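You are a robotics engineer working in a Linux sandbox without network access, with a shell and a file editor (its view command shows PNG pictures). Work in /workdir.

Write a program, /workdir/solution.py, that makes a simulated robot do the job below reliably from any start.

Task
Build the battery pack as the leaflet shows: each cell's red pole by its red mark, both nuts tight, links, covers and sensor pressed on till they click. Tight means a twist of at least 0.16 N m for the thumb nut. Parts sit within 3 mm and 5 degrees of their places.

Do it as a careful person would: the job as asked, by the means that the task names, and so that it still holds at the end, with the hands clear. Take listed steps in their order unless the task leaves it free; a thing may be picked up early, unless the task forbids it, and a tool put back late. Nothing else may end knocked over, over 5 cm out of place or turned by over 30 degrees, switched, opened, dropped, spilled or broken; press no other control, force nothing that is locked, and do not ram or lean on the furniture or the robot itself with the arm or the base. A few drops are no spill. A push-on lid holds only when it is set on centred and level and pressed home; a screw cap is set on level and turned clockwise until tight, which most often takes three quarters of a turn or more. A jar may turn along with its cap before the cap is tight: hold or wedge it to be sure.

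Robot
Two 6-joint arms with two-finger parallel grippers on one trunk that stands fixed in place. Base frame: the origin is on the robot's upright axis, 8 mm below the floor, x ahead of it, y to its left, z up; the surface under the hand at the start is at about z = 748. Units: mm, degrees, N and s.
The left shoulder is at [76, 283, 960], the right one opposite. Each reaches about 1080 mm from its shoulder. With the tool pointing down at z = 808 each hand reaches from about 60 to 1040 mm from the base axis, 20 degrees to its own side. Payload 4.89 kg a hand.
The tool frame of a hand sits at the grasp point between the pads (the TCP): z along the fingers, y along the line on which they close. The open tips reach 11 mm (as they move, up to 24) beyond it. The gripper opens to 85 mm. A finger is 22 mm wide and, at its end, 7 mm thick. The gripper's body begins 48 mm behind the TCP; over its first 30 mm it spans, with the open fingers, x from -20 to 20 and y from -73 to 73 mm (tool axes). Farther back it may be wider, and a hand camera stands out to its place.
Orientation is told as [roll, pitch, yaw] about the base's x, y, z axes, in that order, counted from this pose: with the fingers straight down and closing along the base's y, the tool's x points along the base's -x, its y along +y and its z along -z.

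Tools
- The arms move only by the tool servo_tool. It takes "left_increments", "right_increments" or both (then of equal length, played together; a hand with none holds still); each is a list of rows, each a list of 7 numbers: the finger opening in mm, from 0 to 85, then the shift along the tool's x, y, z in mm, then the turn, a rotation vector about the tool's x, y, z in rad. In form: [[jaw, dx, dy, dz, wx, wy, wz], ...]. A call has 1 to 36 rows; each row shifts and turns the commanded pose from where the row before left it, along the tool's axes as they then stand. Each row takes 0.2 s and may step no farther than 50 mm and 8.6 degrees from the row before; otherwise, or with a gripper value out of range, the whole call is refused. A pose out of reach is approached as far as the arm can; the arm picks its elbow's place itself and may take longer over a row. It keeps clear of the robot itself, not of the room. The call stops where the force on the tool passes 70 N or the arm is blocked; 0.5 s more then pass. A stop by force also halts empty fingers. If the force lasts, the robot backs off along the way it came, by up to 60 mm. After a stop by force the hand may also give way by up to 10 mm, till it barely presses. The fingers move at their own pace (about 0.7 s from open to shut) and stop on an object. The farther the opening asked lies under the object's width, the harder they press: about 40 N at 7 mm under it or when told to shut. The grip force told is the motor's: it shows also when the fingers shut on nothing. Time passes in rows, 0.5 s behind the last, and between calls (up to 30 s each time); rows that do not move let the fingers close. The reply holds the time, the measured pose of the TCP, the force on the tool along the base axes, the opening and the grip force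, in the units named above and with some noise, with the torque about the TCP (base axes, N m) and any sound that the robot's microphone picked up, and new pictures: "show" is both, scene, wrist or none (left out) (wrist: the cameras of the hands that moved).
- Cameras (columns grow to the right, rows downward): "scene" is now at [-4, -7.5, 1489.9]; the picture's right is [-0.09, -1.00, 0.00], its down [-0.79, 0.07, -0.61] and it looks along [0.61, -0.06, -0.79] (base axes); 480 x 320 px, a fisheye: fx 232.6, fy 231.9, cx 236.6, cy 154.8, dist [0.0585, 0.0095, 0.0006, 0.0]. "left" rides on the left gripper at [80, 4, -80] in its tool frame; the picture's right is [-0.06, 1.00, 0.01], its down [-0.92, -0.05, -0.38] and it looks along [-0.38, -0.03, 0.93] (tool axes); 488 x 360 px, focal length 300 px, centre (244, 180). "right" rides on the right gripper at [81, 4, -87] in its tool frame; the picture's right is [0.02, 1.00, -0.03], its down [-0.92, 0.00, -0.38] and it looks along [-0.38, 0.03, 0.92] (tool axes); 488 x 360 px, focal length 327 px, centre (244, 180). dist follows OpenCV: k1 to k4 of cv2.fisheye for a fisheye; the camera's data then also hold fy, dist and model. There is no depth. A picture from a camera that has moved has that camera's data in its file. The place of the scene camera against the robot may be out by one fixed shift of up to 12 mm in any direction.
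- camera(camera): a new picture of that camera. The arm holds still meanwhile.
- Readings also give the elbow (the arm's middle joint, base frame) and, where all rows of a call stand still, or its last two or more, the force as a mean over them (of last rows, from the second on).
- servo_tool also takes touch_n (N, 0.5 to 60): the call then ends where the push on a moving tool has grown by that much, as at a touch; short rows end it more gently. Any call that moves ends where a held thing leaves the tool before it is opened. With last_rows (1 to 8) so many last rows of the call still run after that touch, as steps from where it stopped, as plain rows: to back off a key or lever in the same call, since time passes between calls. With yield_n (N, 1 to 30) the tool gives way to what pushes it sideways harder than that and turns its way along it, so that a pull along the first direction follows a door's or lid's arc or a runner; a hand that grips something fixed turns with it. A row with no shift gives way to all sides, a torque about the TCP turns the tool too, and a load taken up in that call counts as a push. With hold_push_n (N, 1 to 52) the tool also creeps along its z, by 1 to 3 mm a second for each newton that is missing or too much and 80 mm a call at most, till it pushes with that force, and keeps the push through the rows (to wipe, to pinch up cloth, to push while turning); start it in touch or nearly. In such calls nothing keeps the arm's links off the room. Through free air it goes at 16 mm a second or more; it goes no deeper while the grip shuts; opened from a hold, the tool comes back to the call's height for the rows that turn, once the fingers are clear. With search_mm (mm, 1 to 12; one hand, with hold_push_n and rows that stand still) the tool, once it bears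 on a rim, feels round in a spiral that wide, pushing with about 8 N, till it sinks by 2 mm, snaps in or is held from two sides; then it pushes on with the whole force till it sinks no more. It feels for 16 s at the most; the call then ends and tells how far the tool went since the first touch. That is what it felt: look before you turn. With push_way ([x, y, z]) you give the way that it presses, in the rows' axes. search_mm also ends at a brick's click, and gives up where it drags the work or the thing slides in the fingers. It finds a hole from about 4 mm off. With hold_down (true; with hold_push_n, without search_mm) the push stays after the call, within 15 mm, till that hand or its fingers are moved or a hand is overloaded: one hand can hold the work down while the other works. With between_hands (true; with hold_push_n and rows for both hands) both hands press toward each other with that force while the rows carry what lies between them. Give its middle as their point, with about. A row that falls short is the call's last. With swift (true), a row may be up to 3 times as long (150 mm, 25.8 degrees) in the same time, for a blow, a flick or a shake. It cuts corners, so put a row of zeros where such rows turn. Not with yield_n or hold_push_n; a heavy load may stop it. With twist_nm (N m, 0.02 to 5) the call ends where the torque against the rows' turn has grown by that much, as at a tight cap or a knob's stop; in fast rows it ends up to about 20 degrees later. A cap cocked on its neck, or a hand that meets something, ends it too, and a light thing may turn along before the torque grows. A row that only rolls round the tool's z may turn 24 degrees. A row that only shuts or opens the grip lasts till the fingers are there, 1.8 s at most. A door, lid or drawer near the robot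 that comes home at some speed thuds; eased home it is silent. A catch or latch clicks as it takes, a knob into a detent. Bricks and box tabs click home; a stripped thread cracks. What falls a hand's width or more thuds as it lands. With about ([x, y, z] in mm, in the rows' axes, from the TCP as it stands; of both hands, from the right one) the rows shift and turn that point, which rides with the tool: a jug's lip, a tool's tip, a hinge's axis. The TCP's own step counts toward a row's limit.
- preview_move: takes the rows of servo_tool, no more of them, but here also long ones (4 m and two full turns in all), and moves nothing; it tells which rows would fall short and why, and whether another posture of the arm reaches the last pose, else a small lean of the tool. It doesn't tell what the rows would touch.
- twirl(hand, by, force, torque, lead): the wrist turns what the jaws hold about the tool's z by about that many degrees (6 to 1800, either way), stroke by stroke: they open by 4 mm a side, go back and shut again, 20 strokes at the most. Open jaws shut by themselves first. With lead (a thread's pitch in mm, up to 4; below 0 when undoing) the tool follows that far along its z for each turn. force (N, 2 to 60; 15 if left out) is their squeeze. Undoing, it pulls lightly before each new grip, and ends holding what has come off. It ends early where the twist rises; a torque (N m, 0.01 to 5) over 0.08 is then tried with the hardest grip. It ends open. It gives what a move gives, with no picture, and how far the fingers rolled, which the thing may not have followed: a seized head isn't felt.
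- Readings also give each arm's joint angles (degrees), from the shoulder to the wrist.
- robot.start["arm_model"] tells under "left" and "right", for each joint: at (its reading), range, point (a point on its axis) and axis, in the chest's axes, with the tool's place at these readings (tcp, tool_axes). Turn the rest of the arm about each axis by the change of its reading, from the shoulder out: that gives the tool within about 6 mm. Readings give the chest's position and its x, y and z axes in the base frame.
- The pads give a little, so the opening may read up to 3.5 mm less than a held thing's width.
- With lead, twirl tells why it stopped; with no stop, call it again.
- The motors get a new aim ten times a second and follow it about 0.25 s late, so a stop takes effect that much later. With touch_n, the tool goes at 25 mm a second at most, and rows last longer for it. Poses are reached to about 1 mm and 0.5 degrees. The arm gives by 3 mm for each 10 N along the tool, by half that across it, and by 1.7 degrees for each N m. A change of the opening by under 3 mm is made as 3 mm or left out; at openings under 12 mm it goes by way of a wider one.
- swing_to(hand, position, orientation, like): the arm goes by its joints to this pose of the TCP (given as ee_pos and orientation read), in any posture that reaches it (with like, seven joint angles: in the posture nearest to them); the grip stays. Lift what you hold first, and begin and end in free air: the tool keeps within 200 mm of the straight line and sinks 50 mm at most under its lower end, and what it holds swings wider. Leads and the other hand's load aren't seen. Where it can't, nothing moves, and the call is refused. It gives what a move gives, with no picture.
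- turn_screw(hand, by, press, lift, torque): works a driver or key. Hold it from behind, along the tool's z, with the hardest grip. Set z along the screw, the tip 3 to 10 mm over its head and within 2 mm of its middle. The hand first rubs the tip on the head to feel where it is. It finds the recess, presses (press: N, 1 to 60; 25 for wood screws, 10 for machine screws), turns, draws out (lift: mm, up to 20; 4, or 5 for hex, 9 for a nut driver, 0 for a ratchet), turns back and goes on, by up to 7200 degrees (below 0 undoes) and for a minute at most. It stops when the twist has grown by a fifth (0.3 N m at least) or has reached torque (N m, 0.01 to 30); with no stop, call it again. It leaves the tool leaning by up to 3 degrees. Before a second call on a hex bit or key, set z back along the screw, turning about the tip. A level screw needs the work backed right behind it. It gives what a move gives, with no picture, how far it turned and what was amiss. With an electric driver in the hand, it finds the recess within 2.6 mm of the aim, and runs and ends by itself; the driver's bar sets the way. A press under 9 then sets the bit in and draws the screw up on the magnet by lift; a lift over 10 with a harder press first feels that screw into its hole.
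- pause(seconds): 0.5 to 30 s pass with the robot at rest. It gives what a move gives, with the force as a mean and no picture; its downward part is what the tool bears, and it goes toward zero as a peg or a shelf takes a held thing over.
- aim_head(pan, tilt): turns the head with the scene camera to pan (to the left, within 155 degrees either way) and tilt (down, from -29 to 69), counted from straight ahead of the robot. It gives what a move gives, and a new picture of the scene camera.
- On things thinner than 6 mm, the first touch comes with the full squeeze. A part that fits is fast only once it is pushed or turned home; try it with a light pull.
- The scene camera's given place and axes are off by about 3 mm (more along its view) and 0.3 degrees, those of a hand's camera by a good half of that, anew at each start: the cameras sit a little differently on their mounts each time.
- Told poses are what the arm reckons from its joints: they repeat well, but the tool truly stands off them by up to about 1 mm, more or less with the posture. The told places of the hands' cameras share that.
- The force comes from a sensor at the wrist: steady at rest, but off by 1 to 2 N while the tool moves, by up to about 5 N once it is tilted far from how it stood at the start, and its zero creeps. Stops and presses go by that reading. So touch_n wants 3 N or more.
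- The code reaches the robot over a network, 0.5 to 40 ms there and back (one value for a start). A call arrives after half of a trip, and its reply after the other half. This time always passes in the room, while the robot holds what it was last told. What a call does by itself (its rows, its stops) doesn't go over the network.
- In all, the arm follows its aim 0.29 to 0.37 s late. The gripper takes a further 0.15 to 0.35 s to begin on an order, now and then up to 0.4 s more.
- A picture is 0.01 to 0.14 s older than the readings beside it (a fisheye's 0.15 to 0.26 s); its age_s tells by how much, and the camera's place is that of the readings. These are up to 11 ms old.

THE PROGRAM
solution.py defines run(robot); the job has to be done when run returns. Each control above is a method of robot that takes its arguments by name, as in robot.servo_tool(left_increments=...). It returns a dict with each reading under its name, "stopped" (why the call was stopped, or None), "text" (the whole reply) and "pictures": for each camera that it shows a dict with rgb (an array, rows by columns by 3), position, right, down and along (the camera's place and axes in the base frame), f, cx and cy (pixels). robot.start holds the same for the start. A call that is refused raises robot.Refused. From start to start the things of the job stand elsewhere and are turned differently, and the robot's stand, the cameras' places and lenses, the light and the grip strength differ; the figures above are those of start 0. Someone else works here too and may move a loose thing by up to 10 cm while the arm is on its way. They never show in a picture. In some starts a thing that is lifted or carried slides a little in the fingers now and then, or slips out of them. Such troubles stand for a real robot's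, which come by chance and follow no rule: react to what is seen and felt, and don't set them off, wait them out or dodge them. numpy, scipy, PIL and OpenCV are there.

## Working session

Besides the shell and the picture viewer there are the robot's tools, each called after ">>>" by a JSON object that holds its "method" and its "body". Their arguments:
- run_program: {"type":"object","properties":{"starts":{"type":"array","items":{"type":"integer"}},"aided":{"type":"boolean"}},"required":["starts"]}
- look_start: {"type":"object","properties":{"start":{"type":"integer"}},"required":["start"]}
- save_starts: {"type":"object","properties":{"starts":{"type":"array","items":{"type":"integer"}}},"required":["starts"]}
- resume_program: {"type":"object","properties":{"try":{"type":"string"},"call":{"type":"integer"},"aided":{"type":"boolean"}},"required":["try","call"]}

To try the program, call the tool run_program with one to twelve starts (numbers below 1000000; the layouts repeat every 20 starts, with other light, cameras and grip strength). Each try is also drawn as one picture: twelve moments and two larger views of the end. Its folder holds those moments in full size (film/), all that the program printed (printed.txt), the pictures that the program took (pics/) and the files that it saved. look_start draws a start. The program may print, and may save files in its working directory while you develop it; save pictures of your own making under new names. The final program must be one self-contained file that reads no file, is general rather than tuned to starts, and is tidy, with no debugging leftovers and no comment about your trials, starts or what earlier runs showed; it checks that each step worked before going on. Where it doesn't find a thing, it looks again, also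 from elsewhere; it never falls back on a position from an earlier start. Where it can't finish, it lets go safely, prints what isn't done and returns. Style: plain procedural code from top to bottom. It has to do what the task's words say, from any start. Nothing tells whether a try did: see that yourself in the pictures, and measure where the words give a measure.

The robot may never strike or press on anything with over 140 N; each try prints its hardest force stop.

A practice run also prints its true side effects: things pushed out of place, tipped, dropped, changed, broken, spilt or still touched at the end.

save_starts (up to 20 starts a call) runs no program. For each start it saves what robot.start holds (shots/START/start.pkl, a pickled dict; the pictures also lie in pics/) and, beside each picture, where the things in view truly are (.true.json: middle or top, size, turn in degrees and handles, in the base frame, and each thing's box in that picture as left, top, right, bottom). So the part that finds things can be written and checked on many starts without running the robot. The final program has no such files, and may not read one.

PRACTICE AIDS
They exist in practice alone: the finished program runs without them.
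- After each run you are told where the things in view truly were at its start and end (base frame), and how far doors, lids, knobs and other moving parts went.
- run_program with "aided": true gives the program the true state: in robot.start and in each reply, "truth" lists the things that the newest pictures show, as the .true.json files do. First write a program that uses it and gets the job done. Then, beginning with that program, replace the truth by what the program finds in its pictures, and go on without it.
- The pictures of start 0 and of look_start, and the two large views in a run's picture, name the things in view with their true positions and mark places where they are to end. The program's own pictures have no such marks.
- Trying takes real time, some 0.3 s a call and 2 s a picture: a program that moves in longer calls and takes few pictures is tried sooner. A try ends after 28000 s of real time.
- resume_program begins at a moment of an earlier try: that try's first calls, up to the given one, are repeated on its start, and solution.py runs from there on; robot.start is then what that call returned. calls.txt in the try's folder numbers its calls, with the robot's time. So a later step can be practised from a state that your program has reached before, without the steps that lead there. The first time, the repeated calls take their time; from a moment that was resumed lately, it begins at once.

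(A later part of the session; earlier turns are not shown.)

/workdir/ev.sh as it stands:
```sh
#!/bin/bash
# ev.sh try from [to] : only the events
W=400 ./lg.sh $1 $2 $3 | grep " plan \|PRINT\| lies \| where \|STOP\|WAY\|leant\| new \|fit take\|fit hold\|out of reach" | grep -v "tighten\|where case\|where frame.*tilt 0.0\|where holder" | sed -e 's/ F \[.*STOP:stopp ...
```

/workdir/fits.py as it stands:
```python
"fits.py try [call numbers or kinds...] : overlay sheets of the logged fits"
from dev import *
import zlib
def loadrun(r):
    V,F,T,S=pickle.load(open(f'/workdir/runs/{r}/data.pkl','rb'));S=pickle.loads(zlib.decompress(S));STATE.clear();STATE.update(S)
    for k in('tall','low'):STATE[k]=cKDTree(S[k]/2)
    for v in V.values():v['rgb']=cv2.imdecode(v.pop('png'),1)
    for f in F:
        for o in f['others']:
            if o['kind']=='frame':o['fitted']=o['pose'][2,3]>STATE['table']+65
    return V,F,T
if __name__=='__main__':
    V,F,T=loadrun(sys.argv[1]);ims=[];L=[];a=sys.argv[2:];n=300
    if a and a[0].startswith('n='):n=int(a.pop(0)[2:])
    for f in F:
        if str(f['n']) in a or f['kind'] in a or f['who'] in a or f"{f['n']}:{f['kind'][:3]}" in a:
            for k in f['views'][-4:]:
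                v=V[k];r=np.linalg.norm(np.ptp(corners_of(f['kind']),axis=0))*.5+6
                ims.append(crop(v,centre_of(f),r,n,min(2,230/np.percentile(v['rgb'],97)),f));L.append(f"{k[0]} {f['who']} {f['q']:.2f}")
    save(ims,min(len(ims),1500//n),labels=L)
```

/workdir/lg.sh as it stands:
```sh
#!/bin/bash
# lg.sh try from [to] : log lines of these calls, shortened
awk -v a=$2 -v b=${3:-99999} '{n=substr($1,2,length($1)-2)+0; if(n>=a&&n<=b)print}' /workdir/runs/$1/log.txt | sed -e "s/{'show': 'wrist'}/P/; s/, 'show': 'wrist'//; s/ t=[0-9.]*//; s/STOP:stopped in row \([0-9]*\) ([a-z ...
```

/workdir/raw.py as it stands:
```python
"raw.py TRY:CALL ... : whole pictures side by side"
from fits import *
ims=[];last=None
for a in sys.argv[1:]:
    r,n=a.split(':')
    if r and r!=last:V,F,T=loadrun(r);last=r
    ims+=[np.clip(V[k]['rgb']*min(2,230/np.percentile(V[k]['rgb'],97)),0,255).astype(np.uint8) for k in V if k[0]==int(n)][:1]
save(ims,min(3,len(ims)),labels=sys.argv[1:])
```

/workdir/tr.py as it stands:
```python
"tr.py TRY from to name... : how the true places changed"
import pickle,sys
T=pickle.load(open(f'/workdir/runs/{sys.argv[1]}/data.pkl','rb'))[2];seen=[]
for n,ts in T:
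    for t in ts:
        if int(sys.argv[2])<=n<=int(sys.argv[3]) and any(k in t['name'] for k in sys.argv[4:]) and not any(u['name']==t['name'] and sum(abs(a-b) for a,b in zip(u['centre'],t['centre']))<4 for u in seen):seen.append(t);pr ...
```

```bash
cd /workdir && W=150 ./lg.sh 048_start265 355 445
```

```text
[355] advance>bear_down l 25 {'touch_n': 42} [644.0,77.1,836.7] F [-3.0,-0.4,3.9] T [-0.02,0.19,-0.1] w 43.9 41.2 TOUCH 16
[356] let_go>set_jaws l 2 [643.9,77.1,836.7] F [0.6,-1.1,-1.0] T [0.06,0.21,-0.1] w 52.0 0.0 
[357] advance>let_go l 7 P [683.2,78.9,874.8] F [0.2,-0.9,-1.2] T [0.05,0.18,-0.09] w 52.0 0.1 
[357] fit advance link on_edge 0.91 moved [ 0.23 -0.21 -0.65] [ 0. 0. -0.02] at [626.63 76.03 812.18] yaw -86.6 tilt 0.0
[357] === snapshot link
[358] park>travel>follow l 24 [375.6,332.2,1347.7] F [0.1,-0.8,-0.4] T [0.1,0.01,0.01] w 84.9 0.1 
[359] park>travel>follow l 2 [379.2,332.4,1350.2] F [0.0,0.1,0.4] T [-0.02,0.03,0.01] w 84.9 0.2 
[360] look_round>look_from>follow r 29 P [814.6,-78.0,809.4] F [-0.6,-0.7,0.4] T [0.1,-0.02,0.11] w 84.9 0.1 
[361] look_round>look_from>follow r 36 [804.5,-108.9,808.1] F [-0.2,-0.6,0.8] T [0.04,0.06,0.0] w 84.9 0.1 
[362] look_round>look_from>follow r 4 P [804.5,-108.9,808.1] F [-0.2,-0.6,0.8] T [0.02,0.06,-0.01] w 84.9 0.0 
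[362] lies link on_edge 0.83 lead 0.35 at [839.71 -99.46 736.95] z axis [-0.94 0.34 0. ]
[362] plan link right lean 34 fuss 0 cost 141 table [480. 25.21 730.86]
[363] take>travel>follow r 25 P [803.1,-86.6,779.3] F [-0.3,-0.3,-0.2] T [0.0,0.01,0.04] w 60.0 0.1 
[363] fit take link on_edge 0.88 moved [ 0.4 -0.12 0.03] [-0. -0. 0.02] at [840.11 -99.59 736.98] yaw -110.1 tilt 90.0
[364] carry>take r 10 {'touch_n': 4} [818.9,-91.7,755.5] F [-0.2,-0.4,-0.1] T [0.01,0.05,0.08] w 60.0 0.0 
[365] take>set_jaws r 2 [818.9,-91.7,755.6] F [-0.8,0.1,-0.1] T [-0.04,-0.02,0.05] w 43.7 40.7 
[366] carry>lift r 8 {'touch_n': 5} [818.9,-91.7,785.4] F [-0.3,-0.7,-0.9] T [0.03,-0.02,0.09] w 43.7 41.0 
[367] set_down>travel>follow r 32 P [818.0,-91.9,901.8] F [-0.5,-0.5,-1.2] T [0.0,-0.1,0.06] w 0.0 2.4 STOP:stopped in row 7 (right hand): the held th
[367] PRINT link: it has slipped out of the fingers
[368] build>free_hands r 4 [818.1,-91.9,902.3] F [-0.4,-0.6,-0.9] T [0.02,-0.04,0.07] w 0.0 24.5 
[369] build>free_hands r 8 [818.1,-92.0,962.0] F [-0.4,-0.7,-1.2] T [0.02,-0.07,0.08] w 0.0 24.1 
[369] === snapshot link
[370] look_round>look_from>follow r 12 P [819.4,-80.4,809.5] F [-0.2,-0.6,-0.3] T [0.06,0.01,0.06] w 85.1 0.1 
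[371] look_round>look_from>follow r 32 P [813.5,-127.1,803.8] F [-0.4,-1.0,1.1] T [0.06,0.0,-0.04] w 85.1 0.0 
[371] lies link on_edge 0.17 lead 0.10 at [ 864.37 -116.93 728.77] z axis [0. 0. 1.]
[372] look_round>look_from>follow r 16 P [812.1,-116.6,790.9] F [-0.5,-0.2,0.3] T [-0.02,0.02,0.02] w 85.1 0.1 
[373] look_round>look_from>follow r 36 [821.4,-111.2,799.3] F [-0.2,0.0,-0.6] T [-0.07,-0.02,0.04] w 85.1 0.0 
[374] look_round>look_from>follow r 3 P [821.4,-111.2,799.3] F [-0.1,-0.1,-0.5] T [-0.05,0.02,0.05] w 85.1 0.1 
[374] lies link on_edge 0.39 lead 0.30 at [885.72 -59.09 756.92] z axis [-0.7 0.41 0.59]
[375] look_round>look_from>follow r 36 P [828.5,-37.0,813.6] F [-0.8,-0.7,-0.7] T [0.04,-0.08,0.09] w 85.1 0.1 
[376] park>travel>follow r 27 [379.0,-297.0,1350.6] F [0.0,-0.2,-0.3] T [0.07,0.05,0.0] w 85.1 0.1 
[377] look_round>look_from>follow l 28 P [827.9,-40.5,808.7] F [0.3,0.7,0.1] T [-0.05,0.04,-0.04] w 84.9 0.3 
[377] lies link on_edge 0.75 lead 0.44 at [886.22 -55.29 754.27] z axis [-0.67 -0. 0.74]
[377] plan link right lean 44 fuss 32 cost 2086 table [0. 0. 0.]
[377] PRINT link: no hand gets at it
[377] === snapshot link
[378] park>travel>follow l 28 [378.5,330.7,1350.6] F [0.8,-0.5,-0.5] T [0.05,0.11,0.01] w 84.9 0.1 
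[379] look_round>look_from>follow r 25 P [747.5,-162.8,809.7] F [-0.4,-0.4,-0.1] T [0.02,-0.03,0.07] w 85.1 0.0 
[380] look_round>look_from>follow r 36 P [748.0,-198.4,811.2] F [-0.5,-0.3,0.7] T [0.04,-0.04,-0.07] w 85.1 0.0 
[380] lies link on_edge 0.89 lead 0.05 at [ 735.12 -183.19 737.28] z axis [ 0.97 0.24 -0. ]
[381] look_round>look_from>follow r 22 P [723.1,-176.8,810.9] F [-0.2,-1.3,-0.5] T [0.15,0.01,0.07] w 85.1 0.1 
[382] look_round>look_from>follow r 33 P [767.4,-195.3,807.2] F [-0.7,-0.5,0.9] T [0.1,-0.13,-0.04] w 85.1 0.1 
[382] lies link on_edge 0.86 lead 0.96 at [ 750.92 -179.35 736.97] z axis [-0.97 -0.24 -0. ]
[382] plan link right lean 39 fuss 0 cost 136 table [480. -94.79 730.86]
[383] take>travel>follow r 34 P [710.7,-189.5,776.8] F [-0.6,-0.4,-0.5] T [0.03,-0.03,0.04] w 60.0 0.0 
[383] fit take link on_edge 0.97 moved [0.46 0.14 0.04] [-0. 0. 0.01] at [ 751.37 -179.21 737. ] yaw 103.8 tilt 90.0
[384] carry>take r 10 {'touch_n': 4} [728.8,-184.7,755.1] F [-0.8,-0.4,-0.1] T [0.0,-0.02,0.04] w 60.0 0.1 
[385] take>set_jaws r 2 [728.8,-184.7,755.1] F [-0.8,-0.3,0.1] T [-0.01,-0.03,0.03] w 43.7 40.8 
[386] carry>lift r 8 {'touch_n': 5} [728.5,-184.8,785.3] F [-0.1,-0.6,-1.3] T [0.07,-0.03,0.06] w 43.7 40.8 
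[387] set_down>travel>follow r 28 P [495.9,-103.8,784.1] F [-0.8,-1.0,0.9] T [0.09,-0.17,-0.15] w 43.7 40.8 
[387] fit hold link on_edge 0.64 moved [-0.52 -0.28 0.8 0.04 -0.07 -0.03] at [479.84 -94.95 759.92]
[388] carry>set_down r 8 {'touch_n': 4} [495.6,-103.9,762.2] F [-0.4,-1.1,1.5] T [0.06,-0.19,-0.13] w 43.7 40.6 
[389] carry>set_down r 14 {'touch_n': 3} [496.0,-103.9,753.1] F [-0.4,-1.2,2.7] T [0.06,-0.15,-0.13] w 43.7 40.7 TOUCH 12
[390] let_go>set_jaws r 2 [495.9,-103.9,753.1] F [-0.2,-1.3,1.1] T [0.11,-0.12,-0.14] w 52.0 0.1 
[391] carry>let_go r 7 P [532.5,-125.3,787.6] F [-0.7,-1.0,1.2] T [0.08,-0.18,-0.16] w 52.0 0.1 
[391] === snapshot link
[392] look_round>look_from>follow r 26 P [505.1,-86.1,807.7] F [-0.1,-1.1,0.1] T [0.18,-0.01,-0.01] w 84.9 0.1 
[393] look_round>look_from>follow r 35 P [464.1,-106.6,810.1] F [-0.1,-0.6,0.6] T [0.07,0.05,0.0] w 84.9 0.1 
[393] where link on_edge 0.88 moved [ 0.26 -0.06 1.48] at [480.11 -94.92 730.53] yaw 60.0 tilt 0.2
[393] plan link right lean 0 fuss 0 cost 1 frame [630.06 15.71 812.83]
[394] look_round>look_from>follow r 15 P [611.3,41.9,912.0] F [-0.6,-0.7,-0.4] T [0.11,-0.06,-0.03] w 84.9 0.0 
[395] look_round>look_from>follow r 33 P [622.5,54.0,911.4] F [-0.7,-1.1,0.1] T [0.16,-0.07,0.01] w 84.9 0.0 
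[395] where frame on_edge 0.86 moved [ 0.09 -0.14 0.24] at [613.19 44.92 807.18] yaw -86.6 tilt 0.0
[396] take>travel>follow r 16 P [480.2,-94.6,790.9] F [-0.4,-0.4,0.2] T [0.07,0.0,0.0] w 28.8 0.0 
[396] fit take link on_edge 0.82 moved [ 0.24 -0.08 -0.01] [ 0. -0. -0.02] at [480.35 -95. 730.52] yaw 60.0 tilt 0.2
[397] carry>take r 11 {'touch_n': 4} [480.8,-95.3,758.3] F [-0.4,-0.6,0.1] T [0.1,0.0,0.02] w 28.8 0.0 
[398] take>set_jaws r 2 [480.8,-95.3,758.3] F [-0.4,-0.3,0.5] T [0.05,0.0,0.01] w 13.1 40.9 
[399] carry>lift r 9 {'touch_n': 5} [480.3,-94.9,788.3] F [-0.5,-0.3,-0.3] T [0.06,-0.01,-0.01] w 13.1 40.5 
[400] insert>travel>follow r 36 [630.0,15.8,878.6] F [-0.6,-0.9,-0.1] T [0.13,-0.05,-0.01] w 13.1 40.3 
[401] insert>travel>follow r 5 P [630.1,15.6,875.8] F [-0.6,-0.9,0.3] T [0.14,-0.04,0.01] w 13.1 40.6 
[401] fit hold link on_edge 0.64 moved [ 0.05 0.04 2.15 -0. 0.05 0. ] at [630.07 15.5 845.87]
[401] fit insert frame on_edge 0.81 moved [ 0.07 -0.54 -0.01] [ 0. 0. -0.04] at [613.27 44.38 807.17] yaw -86.6 tilt 0.0
[402] insert>go_exactly r 5 [630.4,15.0,858.0] F [-0.6,-0.7,0.3] T [0.1,-0.05,0.01] w 13.1 40.7 
[403] carry>insert r 16 {'touch_n': 4} [630.3,14.7,844.3] F [-0.5,-0.6,1.0] T [0.14,-0.05,0.0] w 13.1 41.4 TOUCH 12
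[404] advance>bear_down r 12 {'touch_n': 14} [630.6,15.0,844.3] F [-0.7,-0.2,1.9] T [0.09,-0.04,0.0] w 13.1 40.8 TOUCH 8
[405] advance>bear_down r 19 {'touch_n': 28} [630.6,15.4,844.4] F [-1.4,-0.9,2.2] T [0.11,-0.05,0.01] w 13.1 40.3 TOUCH 14
[406] advance>bear_down r 25 {'touch_n': 42} [630.4,15.4,843.2] F [-3.5,-1.9,2.5] T [0.08,0.03,0.0] w 13.1 40.7 TOUCH 19
[407] let_go>set_jaws r 2 [630.4,15.3,843.1] F [-0.1,0.4,0.5] T [-0.04,0.02,0.01] w 21.2 0.1 
[408] advance>let_go r 7 P [630.3,14.7,898.1] F [-0.3,-0.3,-0.3] T [0.07,-0.01,0.0] w 21.2 0.1 
[408] fit advance link on_edge 0.90 moved [0.44 0.1 0.08] [0. 0. 0.02] at [630.63 15.09 813.14] yaw -86.6 tilt 0.0
[408] === snapshot link
[409] look_round>look_from>follow r 15 P [825.2,-48.2,811.2] F [-0.5,-0.4,-0.5] T [0.0,-0.05,0.06] w 84.9 0.2 
[410] look_round>look_from>follow r 36 P [835.7,-67.1,819.4] F [-0.4,0.3,-0.7] T [-0.08,-0.02,0.01] w 84.9 0.0 
[410] where link on_edge 0.70 moved [-0.45 0.45 0.71] at [885.77 -54.84 754.98] yaw -88.9 tilt 42.4
[410] plan link right lean 32 fuss 10 cost 2078 table [0. 0. 0.]
[410] plan link right lean 32 fuss 10 cost 2078 table [0. 0. 0.]
[410] plan link right lean 32 fuss 10 cost 2078 table [0. 0. 0.]
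[410] plan link right lean 40 fuss 45 cost 241 table [480. 25.21 730.86]
[411] take>travel>follow r 21 P [840.1,-64.7,798.7] F [-0.5,-0.2,-0.1] T [0.01,0.0,0.02] w 64.9 0.1 
[411] fit take link on_edge 0.14 moved [-0.25 0.46 -0.02] [-0. -0. 0.01] at [885.52 -54.38 754.97] yaw -88.9 tilt 42.4
[411] PRINT link: it is not where it was
[411] === snapshot link
[412] look_round>look_from>follow r 24 P [824.6,-47.1,811.1] F [-0.3,-0.1,-0.4] T [-0.03,0.0,0.04] w 84.9 0.0 
[413] look_round>look_from>follow r 36 P [835.1,-65.8,820.1] F [-0.8,-0.2,-1.0] T [-0.03,-0.11,0.04] w 84.9 0.1 
[413] where link on_edge 0.66 moved [ 0.25 0.18 -0.16] at [886.02 -54.66 754.82] yaw -89.5 tilt 43.1
[413] plan link right lean 20 fuss 28 cost 2082 table [0. 0. 0.]
[413] plan link right lean 15 fuss 29 cost 2081 table [0. 0. 0.]
[413] plan link right lean 26 fuss 26 cost 2083 table [0. 0. 0.]
[413] plan link right lean 53 fuss 0 cost 1292 frame [598.13 43.49 813.07]
[413] plan link right lean 56 fuss 44 cost 220 table [480. 25.21 730.86]
[414] take>travel>follow r 12 P [838.3,-85.2,793.1] F [-0.5,0.1,-0.4] T [-0.04,-0.01,0.0] w 21.6 0.0 
[414] fit take link on_edge 0.31 moved [-0.07 0.21 -0. ] [ 0. 0. -0.02] at [885.96 -54.45 754.82] yaw -89.5 tilt 43.1
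[415] carry>take r 11 {'touch_n': 4} [859.4,-77.6,779.0] F [-0.7,-0.4,-1.1] T [0.02,-0.11,0.03] w 21.6 0.1 TOUCH 10
[416] carry>take r 4 [835.3,-85.2,796.3] F [-0.1,-0.1,-0.4] T [-0.02,0.01,0.01] w 21.6 0.0 
[416] PRINT link: the fingers met something on their way to it
[416] === snapshot link
[417] look_round>look_from>follow r 34 P [824.3,-45.8,810.5] F [-0.8,-0.6,-0.7] T [0.04,-0.09,0.07] w 85.1 0.1 
[418] look_round>look_from>follow r 36 [827.8,-65.0,813.7] F [-0.9,0.2,-1.2] T [-0.08,-0.13,0.02] w 85.1 0.0 
[419] look_round>look_from>follow r 2 P [827.8,-64.9,813.8] F [-1.0,-0.2,-1.1] T [-0.03,-0.13,0.06] w 85.1 0.0 
[419] where link on_edge 0.69 moved [6.69 0.12 0.7 ] at [892.65 -54.33 755.52] yaw -90.0 tilt 45.7
[419] plan link right lean 4 fuss 34 cost 2084 table [0. 0. 0.]
[419] plan link right lean 4 fuss 34 cost 2092 table [0. 0. 0.]
[419] plan link right lean 22 fuss 46 cost 2101 table [0. 0. 0.]
[419] plan link right lean 4 fuss 35 cost 2093 table [0. 0. 0.]
[419] plan link right lean 12 fuss 0 cost 1205 frame [598.13 43.49 813.07]
[419] plan link right lean 12 fuss 0 cost 120 frame [598.13 43.49 813.07]
[420] look_round>look_from>follow r 36 [612.3,42.2,913.2] F [0.0,-1.2,-0.1] T [0.22,0.03,-0.02] w 85.1 0.0 
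[421] look_round>look_from>follow r 2 P [612.4,42.1,913.2] F [-0.1,-1.1,-0.3] T [0.21,0.03,-0.02] w 85.1 0.0 
[422] look_round>look_from>follow r 33 P [622.9,52.7,911.9] F [-0.7,-0.6,-0.2] T [0.11,-0.07,0.01] w 85.1 0.0 
[422] where frame on_edge 0.85 moved [0.06 0.54 0. ] at [613.32 44.91 807.17] yaw -86.4 tilt 0.0
[422] TIGHTWAY right room 64 -8 -8 [879.69 -50.19 812.71]
[423] take>travel>follow r 19 P [879.5,-50.7,813.2] F [-1.2,-0.2,0.3] T [0.01,-0.13,0.02] w 59.1 0.1 
[423] fit take link on_edge 0.77 moved [-0.24 0.46 -0.01] [0. 0. 0.04] at [892.41 -53.87 755.52] yaw -90.0 tilt 45.7
[424] carry>take r 10 {'touch_n': 4} [881.6,-51.2,805.5] F [-0.8,-0.8,-0.1] T [0.1,-0.01,0.06] w 59.1 0.0 TOUCH 5
[425] carry>take r 4 [875.8,-49.4,834.4] F [-0.3,-0.6,-0.5] T [0.09,-0.02,0.02] w 59.1 0.0 
[425] PRINT link: the fingers met something on their way to it
[425] === snapshot link
[426] look_round>look_from>ready_fingers r 1 [875.5,-49.2,854.4] F [-0.7,0.0,-0.2] T [0.0,-0.06,0.01] w 59.1 0.1 
[427] look_round>look_from>follow r 28 P [831.5,-87.9,800.0] F [-0.9,-0.3,-0.3] T [0.01,-0.03,0.05] w 85.1 0.1 
[428] park>travel>follow r 29 [381.5,-298.9,1351.8] F [-0.5,-1.2,-0.3] T [0.2,-0.04,-0.01] w 85.1 0.0 
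[429] look_round>look_from>follow l 28 P [861.4,-19.7,820.1] F [0.6,0.2,0.2] T [0.01,0.1,0.0] w 84.9 0.1 
[429] where link on_edge 0.78 moved [-1.17 0.12 1.83] at [891.24 -53.75 757.35] yaw -90.0 tilt 45.5
[429] plan link right lean 4 fuss 35 cost 2134 table [0. 0. 0.]
[429] plan link right lean 4 fuss 34 cost 2137 table [0. 0. 0.]
[429] plan link right lean 4 fuss 34 cost 2137 table [0. 0. 0.]
[429] plan link left lean 18 fuss 45 cost 2131 table [0. 0. 0.]
[429] plan link right lean 12 fuss 0 cost 1303 frame [598.19 43.97 813.07]
[429] plan link right lean 12 fuss 0 cost 218 frame [598.19 43.97 813.07]
[430] park>travel>follow l 28 [378.9,331.5,1350.3] F [0.6,-0.7,-0.5] T [0.12,0.1,0.02] w 84.9 0.0 
[431] look_round>look_from>follow r 26 P [611.4,42.2,912.0] F [-1.0,-0.6,0.3] T [0.1,-0.14,-0.01] w 85.1 0.0 
[432] look_round>look_from>follow r 33 P [622.4,53.4,911.0] F [-0.6,-0.4,0.2] T [0.09,-0.07,0.01] w 85.1 0.0 
[432] where frame on_edge 0.80 moved [-0.12 0.23 -0.29] at [613.2 45.15 806.88] yaw -86.4 tilt 0.0
[432] TIGHTWAY right room 64 -6 -6 [878.44 -49.79 814.59]
[433] take>travel>follow r 19 P [878.1,-49.6,814.1] F [-1.0,-0.2,-0.1] T [0.03,-0.1,0.02] w 59.1 0.0 
[433] fit take link on_edge 0.75 moved [ 0.16 -0.33 0. ] [0. 0. 0.03] at [891.4 -54.08 757.35] yaw -90.0 tilt 45.5
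[434] carry>take r 10 {'touch_n': 4} [881.1,-51.0,803.9] F [-1.4,-0.4,0.3] T [0.06,-0.08,0.04] w 59.1 0.3 TOUCH 5
[435] carry>take r 4 [874.6,-48.0,833.3] F [-0.2,-0.9,-0.3] T [0.13,0.0,0.02] w 59.1 0.1 
[435] PRINT link: the fingers met something on their way to it
[435] === snapshot link
[436] look_round>look_from>ready_fingers r 1 [874.6,-48.0,853.2] F [-0.7,-0.6,-0.3] T [0.08,-0.07,0.02] w 59.1 0.0 
[437] look_round>look_from>follow r 28 P [829.7,-88.1,801.4] F [-0.6,-0.1,0.1] T [-0.03,0.03,0.03] w 85.1 0.1 
[438] park>travel>follow r 29 [380.4,-298.0,1350.8] F [-0.5,-0.4,-0.1] T [0.09,-0.04,-0.01] w 85.1 0.1 
[439] look_round>look_from>follow l 29 P [867.6,-45.1,830.9] F [-0.1,0.6,0.5] T [-0.06,0.04,-0.02] w 84.9 0.0 
[439] where link on_edge 0.78 moved [-1.51 0.06 1.73] at [889.89 -54.02 759.08] yaw -90.1 tilt 45.6
[439] plan link right lean 47 fuss 53 cost 2171 table [0. 0. 0.]
[439] plan link left lean 56 fuss 55 cost 2175 table [0. 0. 0.]
[439] plan link right lean 4 fuss 34 cost 2191 table [0. 0. 0.]
[439] plan link right lean 12 fuss 0 cost 1463 frame [598.07 44.2 812.77]
[439] plan link right lean 12 fuss 0 cost 1359 frame [598.07 44.2 812.77]
[439] plan link right lean 12 fuss 0 cost 287 frame [598.07 44.2 812.77]
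[440] park>travel>follow l 29 [379.8,332.1,1351.0] F [0.7,-0.3,-0.7] T [0.04,0.12,0.03] w 84.9 0.0 
[441] look_round>look_from>follow r 26 P [613.2,42.0,912.1] F [-0.9,-0.7,0.6] T [0.13,-0.11,-0.02] w 85.1 0.1 
[442] look_round>look_from>follow r 33 P [622.8,53.1,911.5] F [-1.0,-1.0,0.6] T [0.15,-0.12,0.0] w 85.1 0.0 
[442] where frame on_edge 0.83 moved [ 0.14 -0.22 0.09] at [613.34 44.93 806.97] yaw -86.5 tilt 0.0
[442] TIGHTWAY right room 64 -5 -5 [877.02 -50.18 816.31]
[443] take>travel>follow r 19 P [877.4,-51.0,816.8] F [-0.7,0.0,0.0] T [0.0,-0.05,0.01] w 59.1 0.1 
[443] fit take link on_edge 0.68 moved [ 0.5 -0.24 0.01] [ 0. -0. 0.04] at [890.39 -54.26 759.1 ] yaw -90.0 tilt 45.6
[444] carry>take r 10 {'touch_n': 4} [880.4,-51.7,801.9] F [-1.5,-1.1,0.8] T [0.14,-0.09,0.05] w 59.1 0.0 TOUCH 6
[445] carry>take r 4 [874.4,-49.7,831.2] F [-0.8,-1.0,-0.3] T [0.13,-0.08,0.02] w 59.1 0.1 
[445] PRINT link: the fingers met something on their way to it
[445] === snapshot link
```

```bash
cd /workdir && export OMP_NUM_THREADS=1 OPENBLAS_NUM_THREADS=1 && python tr.py 048_start265 355 540 'cell link' | head -60; ls runs/048_start265 | head -30
```

```text
355 cell link [627.0, 76.0, 821.0] -87.0 1
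355 cell link [832.0, -97.0, 737.0] -110.0 90
355 cell link [743.0, -182.0, 737.0] -76.0 90
366 cell link [832.0, -97.0, 767.0] -110.0 90
calls.txt
data.pkl
film
film.png
log.txt
pics
printed.txt
solution.py
state111.bin
state130.bin
state148.bin
state163.bin
state236.bin
state323.bin
state337.bin
state357.bin
state369.bin
state377.bin
state38.bin
state391.bin
state408.bin
state411.bin
state416.bin
state425.bin
state435.bin
state445.bin
state455.bin
state465.bin
state475.bin
state485.bin
```

```bash
cd /workdir && export OMP_NUM_THREADS=1 OPENBLAS_NUM_THREADS=1 && python raw.py 048_start265:375 :377 :410 :414 :419 :423 && W=170 ./lg.sh 048_start265 496 545
```

```text
[496] look_round>look_from>ready_fingers r 2 [874.0,-51.1,865.8] F [-0.8,-0.8,-0.6] T [0.11,-0.08,0.04] w 59.1 0.0 
[497] look_round>look_from>follow r 10 P [865.4,-43.6,841.5] F [-0.7,-1.4,-0.3] T [0.16,-0.06,0.11] w 85.1 0.0 
[498] park>travel>follow r 27 [378.8,-297.0,1349.9] F [-0.7,-1.4,-0.4] T [0.22,-0.09,-0.01] w 85.1 0.1 
[499] look_round>look_from>follow l 29 P [864.8,-49.8,838.3] F [0.0,0.7,0.7] T [-0.11,0.06,-0.02] w 84.9 0.1 
[499] where link on_edge 0.90 moved [-0.33 0.21 0.25] at [888.66 -54.6 763.76] yaw -89.3 tilt 47.1
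[499] plan link right lean 34 fuss 62 cost 2194 table [0. 0. 0.]
[499] plan link left lean 43 fuss 64 cost 2185 table [0. 0. 0.]
[499] plan link right lean 46 fuss 49 cost 2181 table [0. 0. 0.]
[499] plan link right lean 9 fuss 0 cost 1953 frame [598.16 44. 812.83]
[499] plan link left lean 13 fuss 0 cost 1864 frame [598.16 44. 812.83]
[499] plan link left lean 13 fuss 0 cost 807 frame [598.16 44. 812.83]
[500] look_round>look_from>follow l 28 P [602.1,32.2,907.3] F [1.0,0.3,-0.3] T [-0.06,0.16,0.03] w 84.9 0.0 
[501] look_round>look_from>follow l 35 P [625.2,57.8,907.4] F [0.4,0.4,-0.2] T [-0.07,0.08,0.03] w 84.9 0.1 
[501] where frame on_edge 0.89 moved [ 0.08 -0.02 -0.06] at [613.38 44.94 806.87] yaw -86.5 tilt 0.0
[501] TIGHTWAY left room 61 -0 -0 [874.25 -51.35 820.66]
[502] take>travel>follow l 17 P [873.8,-51.9,820.2] F [0.5,0.9,-0.1] T [-0.13,0.08,0.01] w 60.0 0.1 
[502] fit take link on_edge 0.75 moved [ 0.75 -0.24 0.03] [-0. -0. 0.01] at [889.41 -54.84 763.79] yaw -89.3 tilt 47.1
[503] carry>take l 10 {'touch_n': 4} [880.3,-53.6,795.9] F [0.5,0.6,0.2] T [-0.09,0.17,0.03] w 60.0 1.1 TOUCH 10
[504] take>set_jaws l 2 [880.2,-53.6,796.2] F [0.5,0.4,0.6] T [-0.05,0.14,0.03] w 32.0 0.1 
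[504] PRINT link: the fingers stand 32.0 mm apart,which does not fit the part
[505] build>free_hands l 4 [880.2,-53.6,796.2] F [0.7,0.0,0.7] T [-0.01,0.18,0.03] w 32.0 0.0 
[506] build>free_hands l 36 {'touch_n': 3} [880.0,-53.7,795.7] F [-0.1,0.4,1.0] T [-0.07,0.11,0.04] w 32.0 0.1 TOUCH 2
[507] let_go>set_jaws l 2 [880.0,-53.7,795.7] F [0.6,0.3,0.3] T [-0.05,0.11,0.02] w 52.0 0.0 
[508] free_hands>let_go l 7 P [868.2,-50.4,849.8] F [0.9,0.3,-0.1] T [-0.07,0.15,0.01] w 52.0 0.1 
[508] === snapshot link
[509] park>travel>follow l 28 [380.7,335.0,1348.9] F [0.8,0.0,-0.1] T [-0.02,0.15,0.04] w 84.9 0.0 
[510] look_round>look_from>follow r 27 P [865.8,-43.7,842.7] F [-1.2,-0.6,-0.2] T [0.05,-0.12,0.05] w 85.1 0.1 
[511] park>travel>follow r 27 [381.2,-297.7,1351.3] F [-0.6,-0.6,-0.1] T [0.12,-0.04,-0.02] w 85.1 0.0 
[512] look_round>look_from>follow l 29 P [864.7,-51.5,839.4] F [0.4,0.7,0.8] T [-0.11,0.13,0.0] w 84.9 0.1 
[512] lies link on_edge 0.93 lead 0.70 at [891.35 -53.93 764.22] z axis [-0.75 -0.09 0.65]
[512] plan link left lean 47 fuss 49 cost 2170 table [0. 0. 0.]
[512] plan link left lean 58 fuss 54 cost 2183 table [0. 0. 0.]
[512] plan link right lean 51 fuss 51 cost 2185 table [0. 0. 0.]
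[512] plan link left lean 58 fuss 54 cost 2179 table [0. 0. 0.]
[512] plan link right lean 10 fuss 0 cost 959 frame [598.24 44. 812.76]
[513] park>travel>follow l 29 [379.7,333.7,1349.0] F [0.8,0.0,-0.3] T [-0.03,0.16,0.02] w 84.9 0.1 
[514] look_round>look_from>follow r 25 P [611.7,42.1,912.9] F [-0.9,-1.2,0.3] T [0.18,-0.11,-0.02] w 85.1 0.2 
[515] look_round>look_from>follow r 33 P [622.8,53.2,911.7] F [-0.8,-1.4,0.1] T [0.21,-0.1,0.01] w 85.1 0.0 
[515] where frame on_edge 0.84 moved [-0.11 0.05 0.08] at [613.27 44.98 806.96] yaw -86.5 tilt 0.0
[515] TIGHTWAY right room 64 -6 -6 [878.46 -56.54 821.19]
[516] take>travel>follow r 20 P [878.4,-56.3,821.6] F [-1.2,-1.0,-0.1] T [0.15,-0.13,0.02] w 59.1 0.0 
[516] fit take link on_edge 0.34 moved [ 0.11 -0.68 -0. ] [-0. 0. 0.02] at [891.46 -54.61 764.22] yaw 95.7 tilt 49.2
[517] carry>take r 10 {'touch_n': 4} [883.9,-56.5,793.7] F [-1.1,-0.4,0.9] T [0.07,-0.05,0.02] w 59.1 0.1 
[518] take>set_jaws r 2 [883.8,-56.6,794.0] F [-1.4,-2.1,1.4] T [0.21,-0.06,0.04] w 31.3 0.3 
[518] PRINT link: the fingers stand 31.3 mm apart,which does not fit the part
[519] build>free_hands r 4 [883.8,-56.6,794.0] F [-1.4,-1.8,1.2] T [0.17,-0.08,0.02] w 31.3 0.2 
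[520] build>free_hands r 36 {'touch_n': 3} [883.6,-56.5,793.6] F [-1.3,-1.2,0.9] T [0.14,-0.03,0.0] w 31.3 0.6 TOUCH 2
[521] let_go>set_jaws r 2 [883.7,-56.5,793.8] F [-0.9,-1.0,0.7] T [0.13,-0.07,0.02] w 51.3 0.0 
[522] free_hands>let_go r 7 P [873.6,-58.0,848.2] F [-0.9,-1.2,-0.3] T [0.17,-0.08,0.01] w 51.3 0.0 
[522] === snapshot link
[523] look_round>look_from>ready_fingers r 1 [873.7,-58.3,867.5] F [-0.9,-1.1,-0.2] T [0.14,-0.07,0.01] w 51.3 0.0 
[524] look_round>look_from>follow r 11 P [867.5,-54.4,842.6] F [-1.1,-1.1,0.3] T [0.12,-0.07,0.06] w 85.1 0.1 
[525] park>travel>follow r 27 [379.6,-297.5,1350.1] F [-0.7,-1.1,0.4] T [0.18,-0.08,0.0] w 85.1 0.0 
[526] look_round>look_from>follow l 29 P [866.6,-59.7,838.6] F [0.0,0.7,0.3] T [-0.11,0.03,-0.02] w 84.9 0.1 
[526] lies link on_edge 0.90 lead 0.71 at [893.5 -55.21 765.28] z axis [-0.77 -0.02 0.64]
[526] plan link right lean 17 fuss 45 cost 2154 table [0. 0. 0.]
[526] plan link right lean 15 fuss 38 cost 2164 table [0. 0. 0.]
[526] plan link left lean 49 fuss 48 cost 2186 table [0. 0. 0.]
[526] plan link right lean 13 fuss 37 cost 2163 table [0. 0. 0.]
[526] plan link left lean 17 fuss 0 cost 1847 frame [598.14 44.05 812.85]
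[526] plan link left lean 17 fuss 0 cost 993 frame [598.14 44.05 812.85]
[527] look_round>look_from>follow l 27 P [601.6,31.6,907.3] F [1.0,0.6,-0.4] T [-0.11,0.17,0.05] w 84.9 0.1 
[528] look_round>look_from>follow l 35 P [624.9,58.2,906.7] F [0.5,0.4,-0.4] T [-0.07,0.1,0.02] w 84.9 0.0 
[528] where frame on_edge 0.89 moved [0.16 0.07 0.53] at [613.43 45.06 807.49] yaw -86.5 tilt 0.0
[528] TIGHTWAY left room 60 -3 -3 [875.54 -54.26 821.24]
[529] take>travel>follow l 18 P [875.2,-54.9,822.0] F [0.2,0.9,-0.2] T [-0.14,0.02,-0.02] w 60.0 0.2 
[529] fit take link on_edge 0.85 moved [0.31 0.45 0.01] [-0. -0. -0.02] at [893.81 -54.76 765.29] yaw 92.8 tilt 50.6
[530] carry>take l 10 {'touch_n': 4} [883.9,-54.6,793.9] F [0.8,0.3,0.8] T [-0.05,0.15,0.02] w 60.0 0.0 
[531] take>set_jaws l 2 [883.8,-54.6,794.2] F [0.3,0.6,1.2] T [-0.08,0.13,0.0] w 32.0 0.0 
[531] PRINT link: the fingers stand 32.0 mm apart,which does not fit the part
[532] build>free_hands l 4 [883.8,-54.6,794.2] F [-0.4,0.4,0.7] T [-0.06,0.04,0.01] w 32.0 0.0 
[533] build>free_hands l 36 {'touch_n': 3} [883.7,-54.6,793.8] F [0.6,0.5,0.3] T [-0.07,0.17,0.02] w 32.0 0.3 TOUCH 2
[534] let_go>set_jaws l 2 [883.7,-54.6,793.8] F [0.7,0.6,0.1] T [-0.1,0.12,0.0] w 52.0 0.1 
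[535] free_hands>let_go l 7 P [868.3,-53.4,846.9] F [0.5,0.8,0.0] T [-0.12,0.08,-0.03] w 52.0 0.2 
[535] === snapshot link
[536] park>travel>follow l 29 [377.7,330.2,1350.0] F [0.8,0.6,-0.3] T [-0.12,0.14,0.03] w 84.9 0.1 
[537] look_round>look_from>follow r 27 P [869.3,-47.6,843.4] F [-0.7,-0.7,-0.1] T [0.07,-0.05,0.05] w 85.1 0.1 
[538] park>travel>follow r 27 [380.2,-297.2,1351.0] F [-1.0,-1.5,-0.4] T [0.24,-0.11,-0.02] w 85.1 0.0 
[539] look_round>look_from>follow l 29 P [870.4,-52.6,839.8] F [0.2,0.3,0.0] T [-0.05,0.05,0.0] w 84.9 0.2 
[539] lies link on_edge 0.92 lead 0.87 at [895.76 -53.01 762.99] z axis [-0.7 -0.21 0.69]
[539] plan link right lean 21 fuss 46 cost 2109 table [0. 0. 0.]
[539] plan link right lean 8 fuss 45 cost 2118 table [0. 0. 0.]
[539] plan link left lean 11 fuss 47 cost 2111 table [0. 0. 0.]
[539] plan link right lean 2 fuss 56 cost 2121 table [0. 0. 0.]
[539] plan link right lean 22 fuss 47 cost 2118 table [0. 0. 0.]
[539] plan link right lean 14 fuss 0 cost 1139 frame [598.3 44.13 813.38]
[539] plan link right lean 14 fuss 0 cost 1078 frame [598.3 44.13 813.38]
[539] PRINT link: no hand gets at it
[540] park>travel>follow l 29 [379.4,332.7,1350.1] F [0.8,0.5,-0.2] T [-0.1,0.14,0.02] w 84.9 0.1 
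[540] PRINT not done: link,sensor,red cover,black cover
```

View /workdir/v/a.jpg

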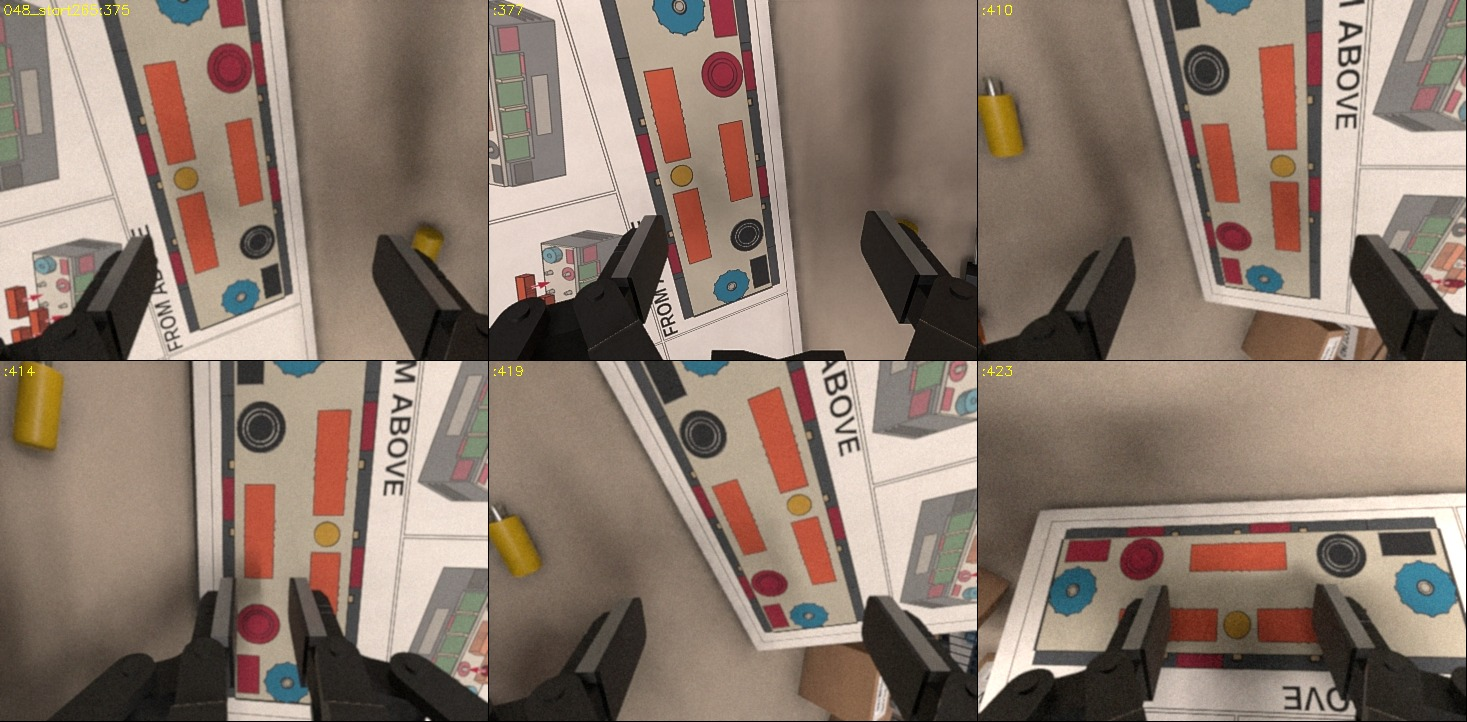

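```bash
cd /workdir && cat src/85_search.py
```

```text
# ---------------------------------------------------------------- looking again

def there_from_the_start(part):
    """Whether the first pictures already showed something else of the part's colour at its place."""
    kind, middle = part["kind"], centre_of(part)
    if any(distance_to(known, middle) < 40 for known in STATE["stock"] if known["kind"] in (kind, "case")):
        return False
    patch = level_grid(middle - 4, middle + 5, 4, middle[2])
    return colour_share(SHAPES[kind]["colour"], STATE["first views"], patch)[0].mean() > 0.6


def find_again(part):
    """Looks for a part that is not where it was: near by, in a wider circle, then on the whole table."""
    kind, middle = part["kind"], np.r_[centre_of(part)[:2], STATE["table"] + 30]
    repeats, checked = STATE["searches"], []
    STATE["parts"] = all_but(part)
    try:
        for reach, enough in ((170, CLEAR), (320, 0.48), (900, SEEN)):
            ways = [(azimuth + reach + 30 * repeats, 25 + 8 * repeats) for azimuth in range(0, 360, 90) if reach < 900]
            views = look_at(middle, 200 + reach, ways) or survey(20 + 20 * repeats)
            low, high = np.maximum(middle[:2] - reach, WORK_AREA[0]), np.minimum(middle[:2] + reach, WORK_AREA[1])
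            likely = [found for found in new_parts(kind, views, low, high, fallen=True)
                      if found["score"] > 0.5 and not (part.get("handled") and there_from_the_start(found))]
            for found in [None, *likely[:3]]:
                if found and all(np.linalg.norm(centre_of(found) - centre_of(other)) > 15 for other in checked):
                    found["score"] = inspect(found)
                    checked.append(found)
                if any(other["score"] > enough for other in checked):
                    return part.update(max(checked, key=lambda other: other["score"]))
    finally:
        STATE["parts"].append(part)
    STATE["searches"] += 1
    raise Trouble("it is not to be seen")


def locate(part):
    enough = SEEN if part["sure"] else CLEAR
    if part.pop("lost", False) or inspect(part) <= enough:
        find_again(part)


def crowds(other, part):
    points = apply(part["pose"], part_balls(part["kind"])[:, :3])
    movable = other["kind"] in (*ROUND, "link", "cell") and not other.get("fitted")
    return movable and distance_to(other, points).min() < 35


def make_room(part):
    """Moves aside a loose part that lies close by; tells whether there is more room now."""
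    for other in [other for other in all_but(part) if crowds(other, part)]:
        locate(other)
        if not crowds(other, part):
            return True
        plan = plan_shifting(other)
        if plan["cost"] < IMPOSSIBLE:
            take(other, plan)
            lift(plan["hand"], 30)
            set_down(plan["hand"], plan["goal"])
            let_go(plan["hand"])
            return True
    return False
```

```bash
cd /workdir && export OMP_NUM_THREADS=1 OPENBLAS_NUM_THREADS=1 && python raw.py 048_start265:363 :367 :370 :371 :372 :374 :379 :380 :382; ./ev.sh 048_start265 540 | tail -5; cat runs/048_start265/printed.txt | tail -5
```

```text
[540] PRINT not done: link,sensor,red cover,black cover
[504] link: the fingers stand 32.0 mm apart, which does not fit the part
[518] link: the fingers stand 31.3 mm apart, which does not fit the part
[531] link: the fingers stand 32.0 mm apart, which does not fit the part
[539] link: no hand gets at it
[540] not done: link, sensor, red cover, black cover
```

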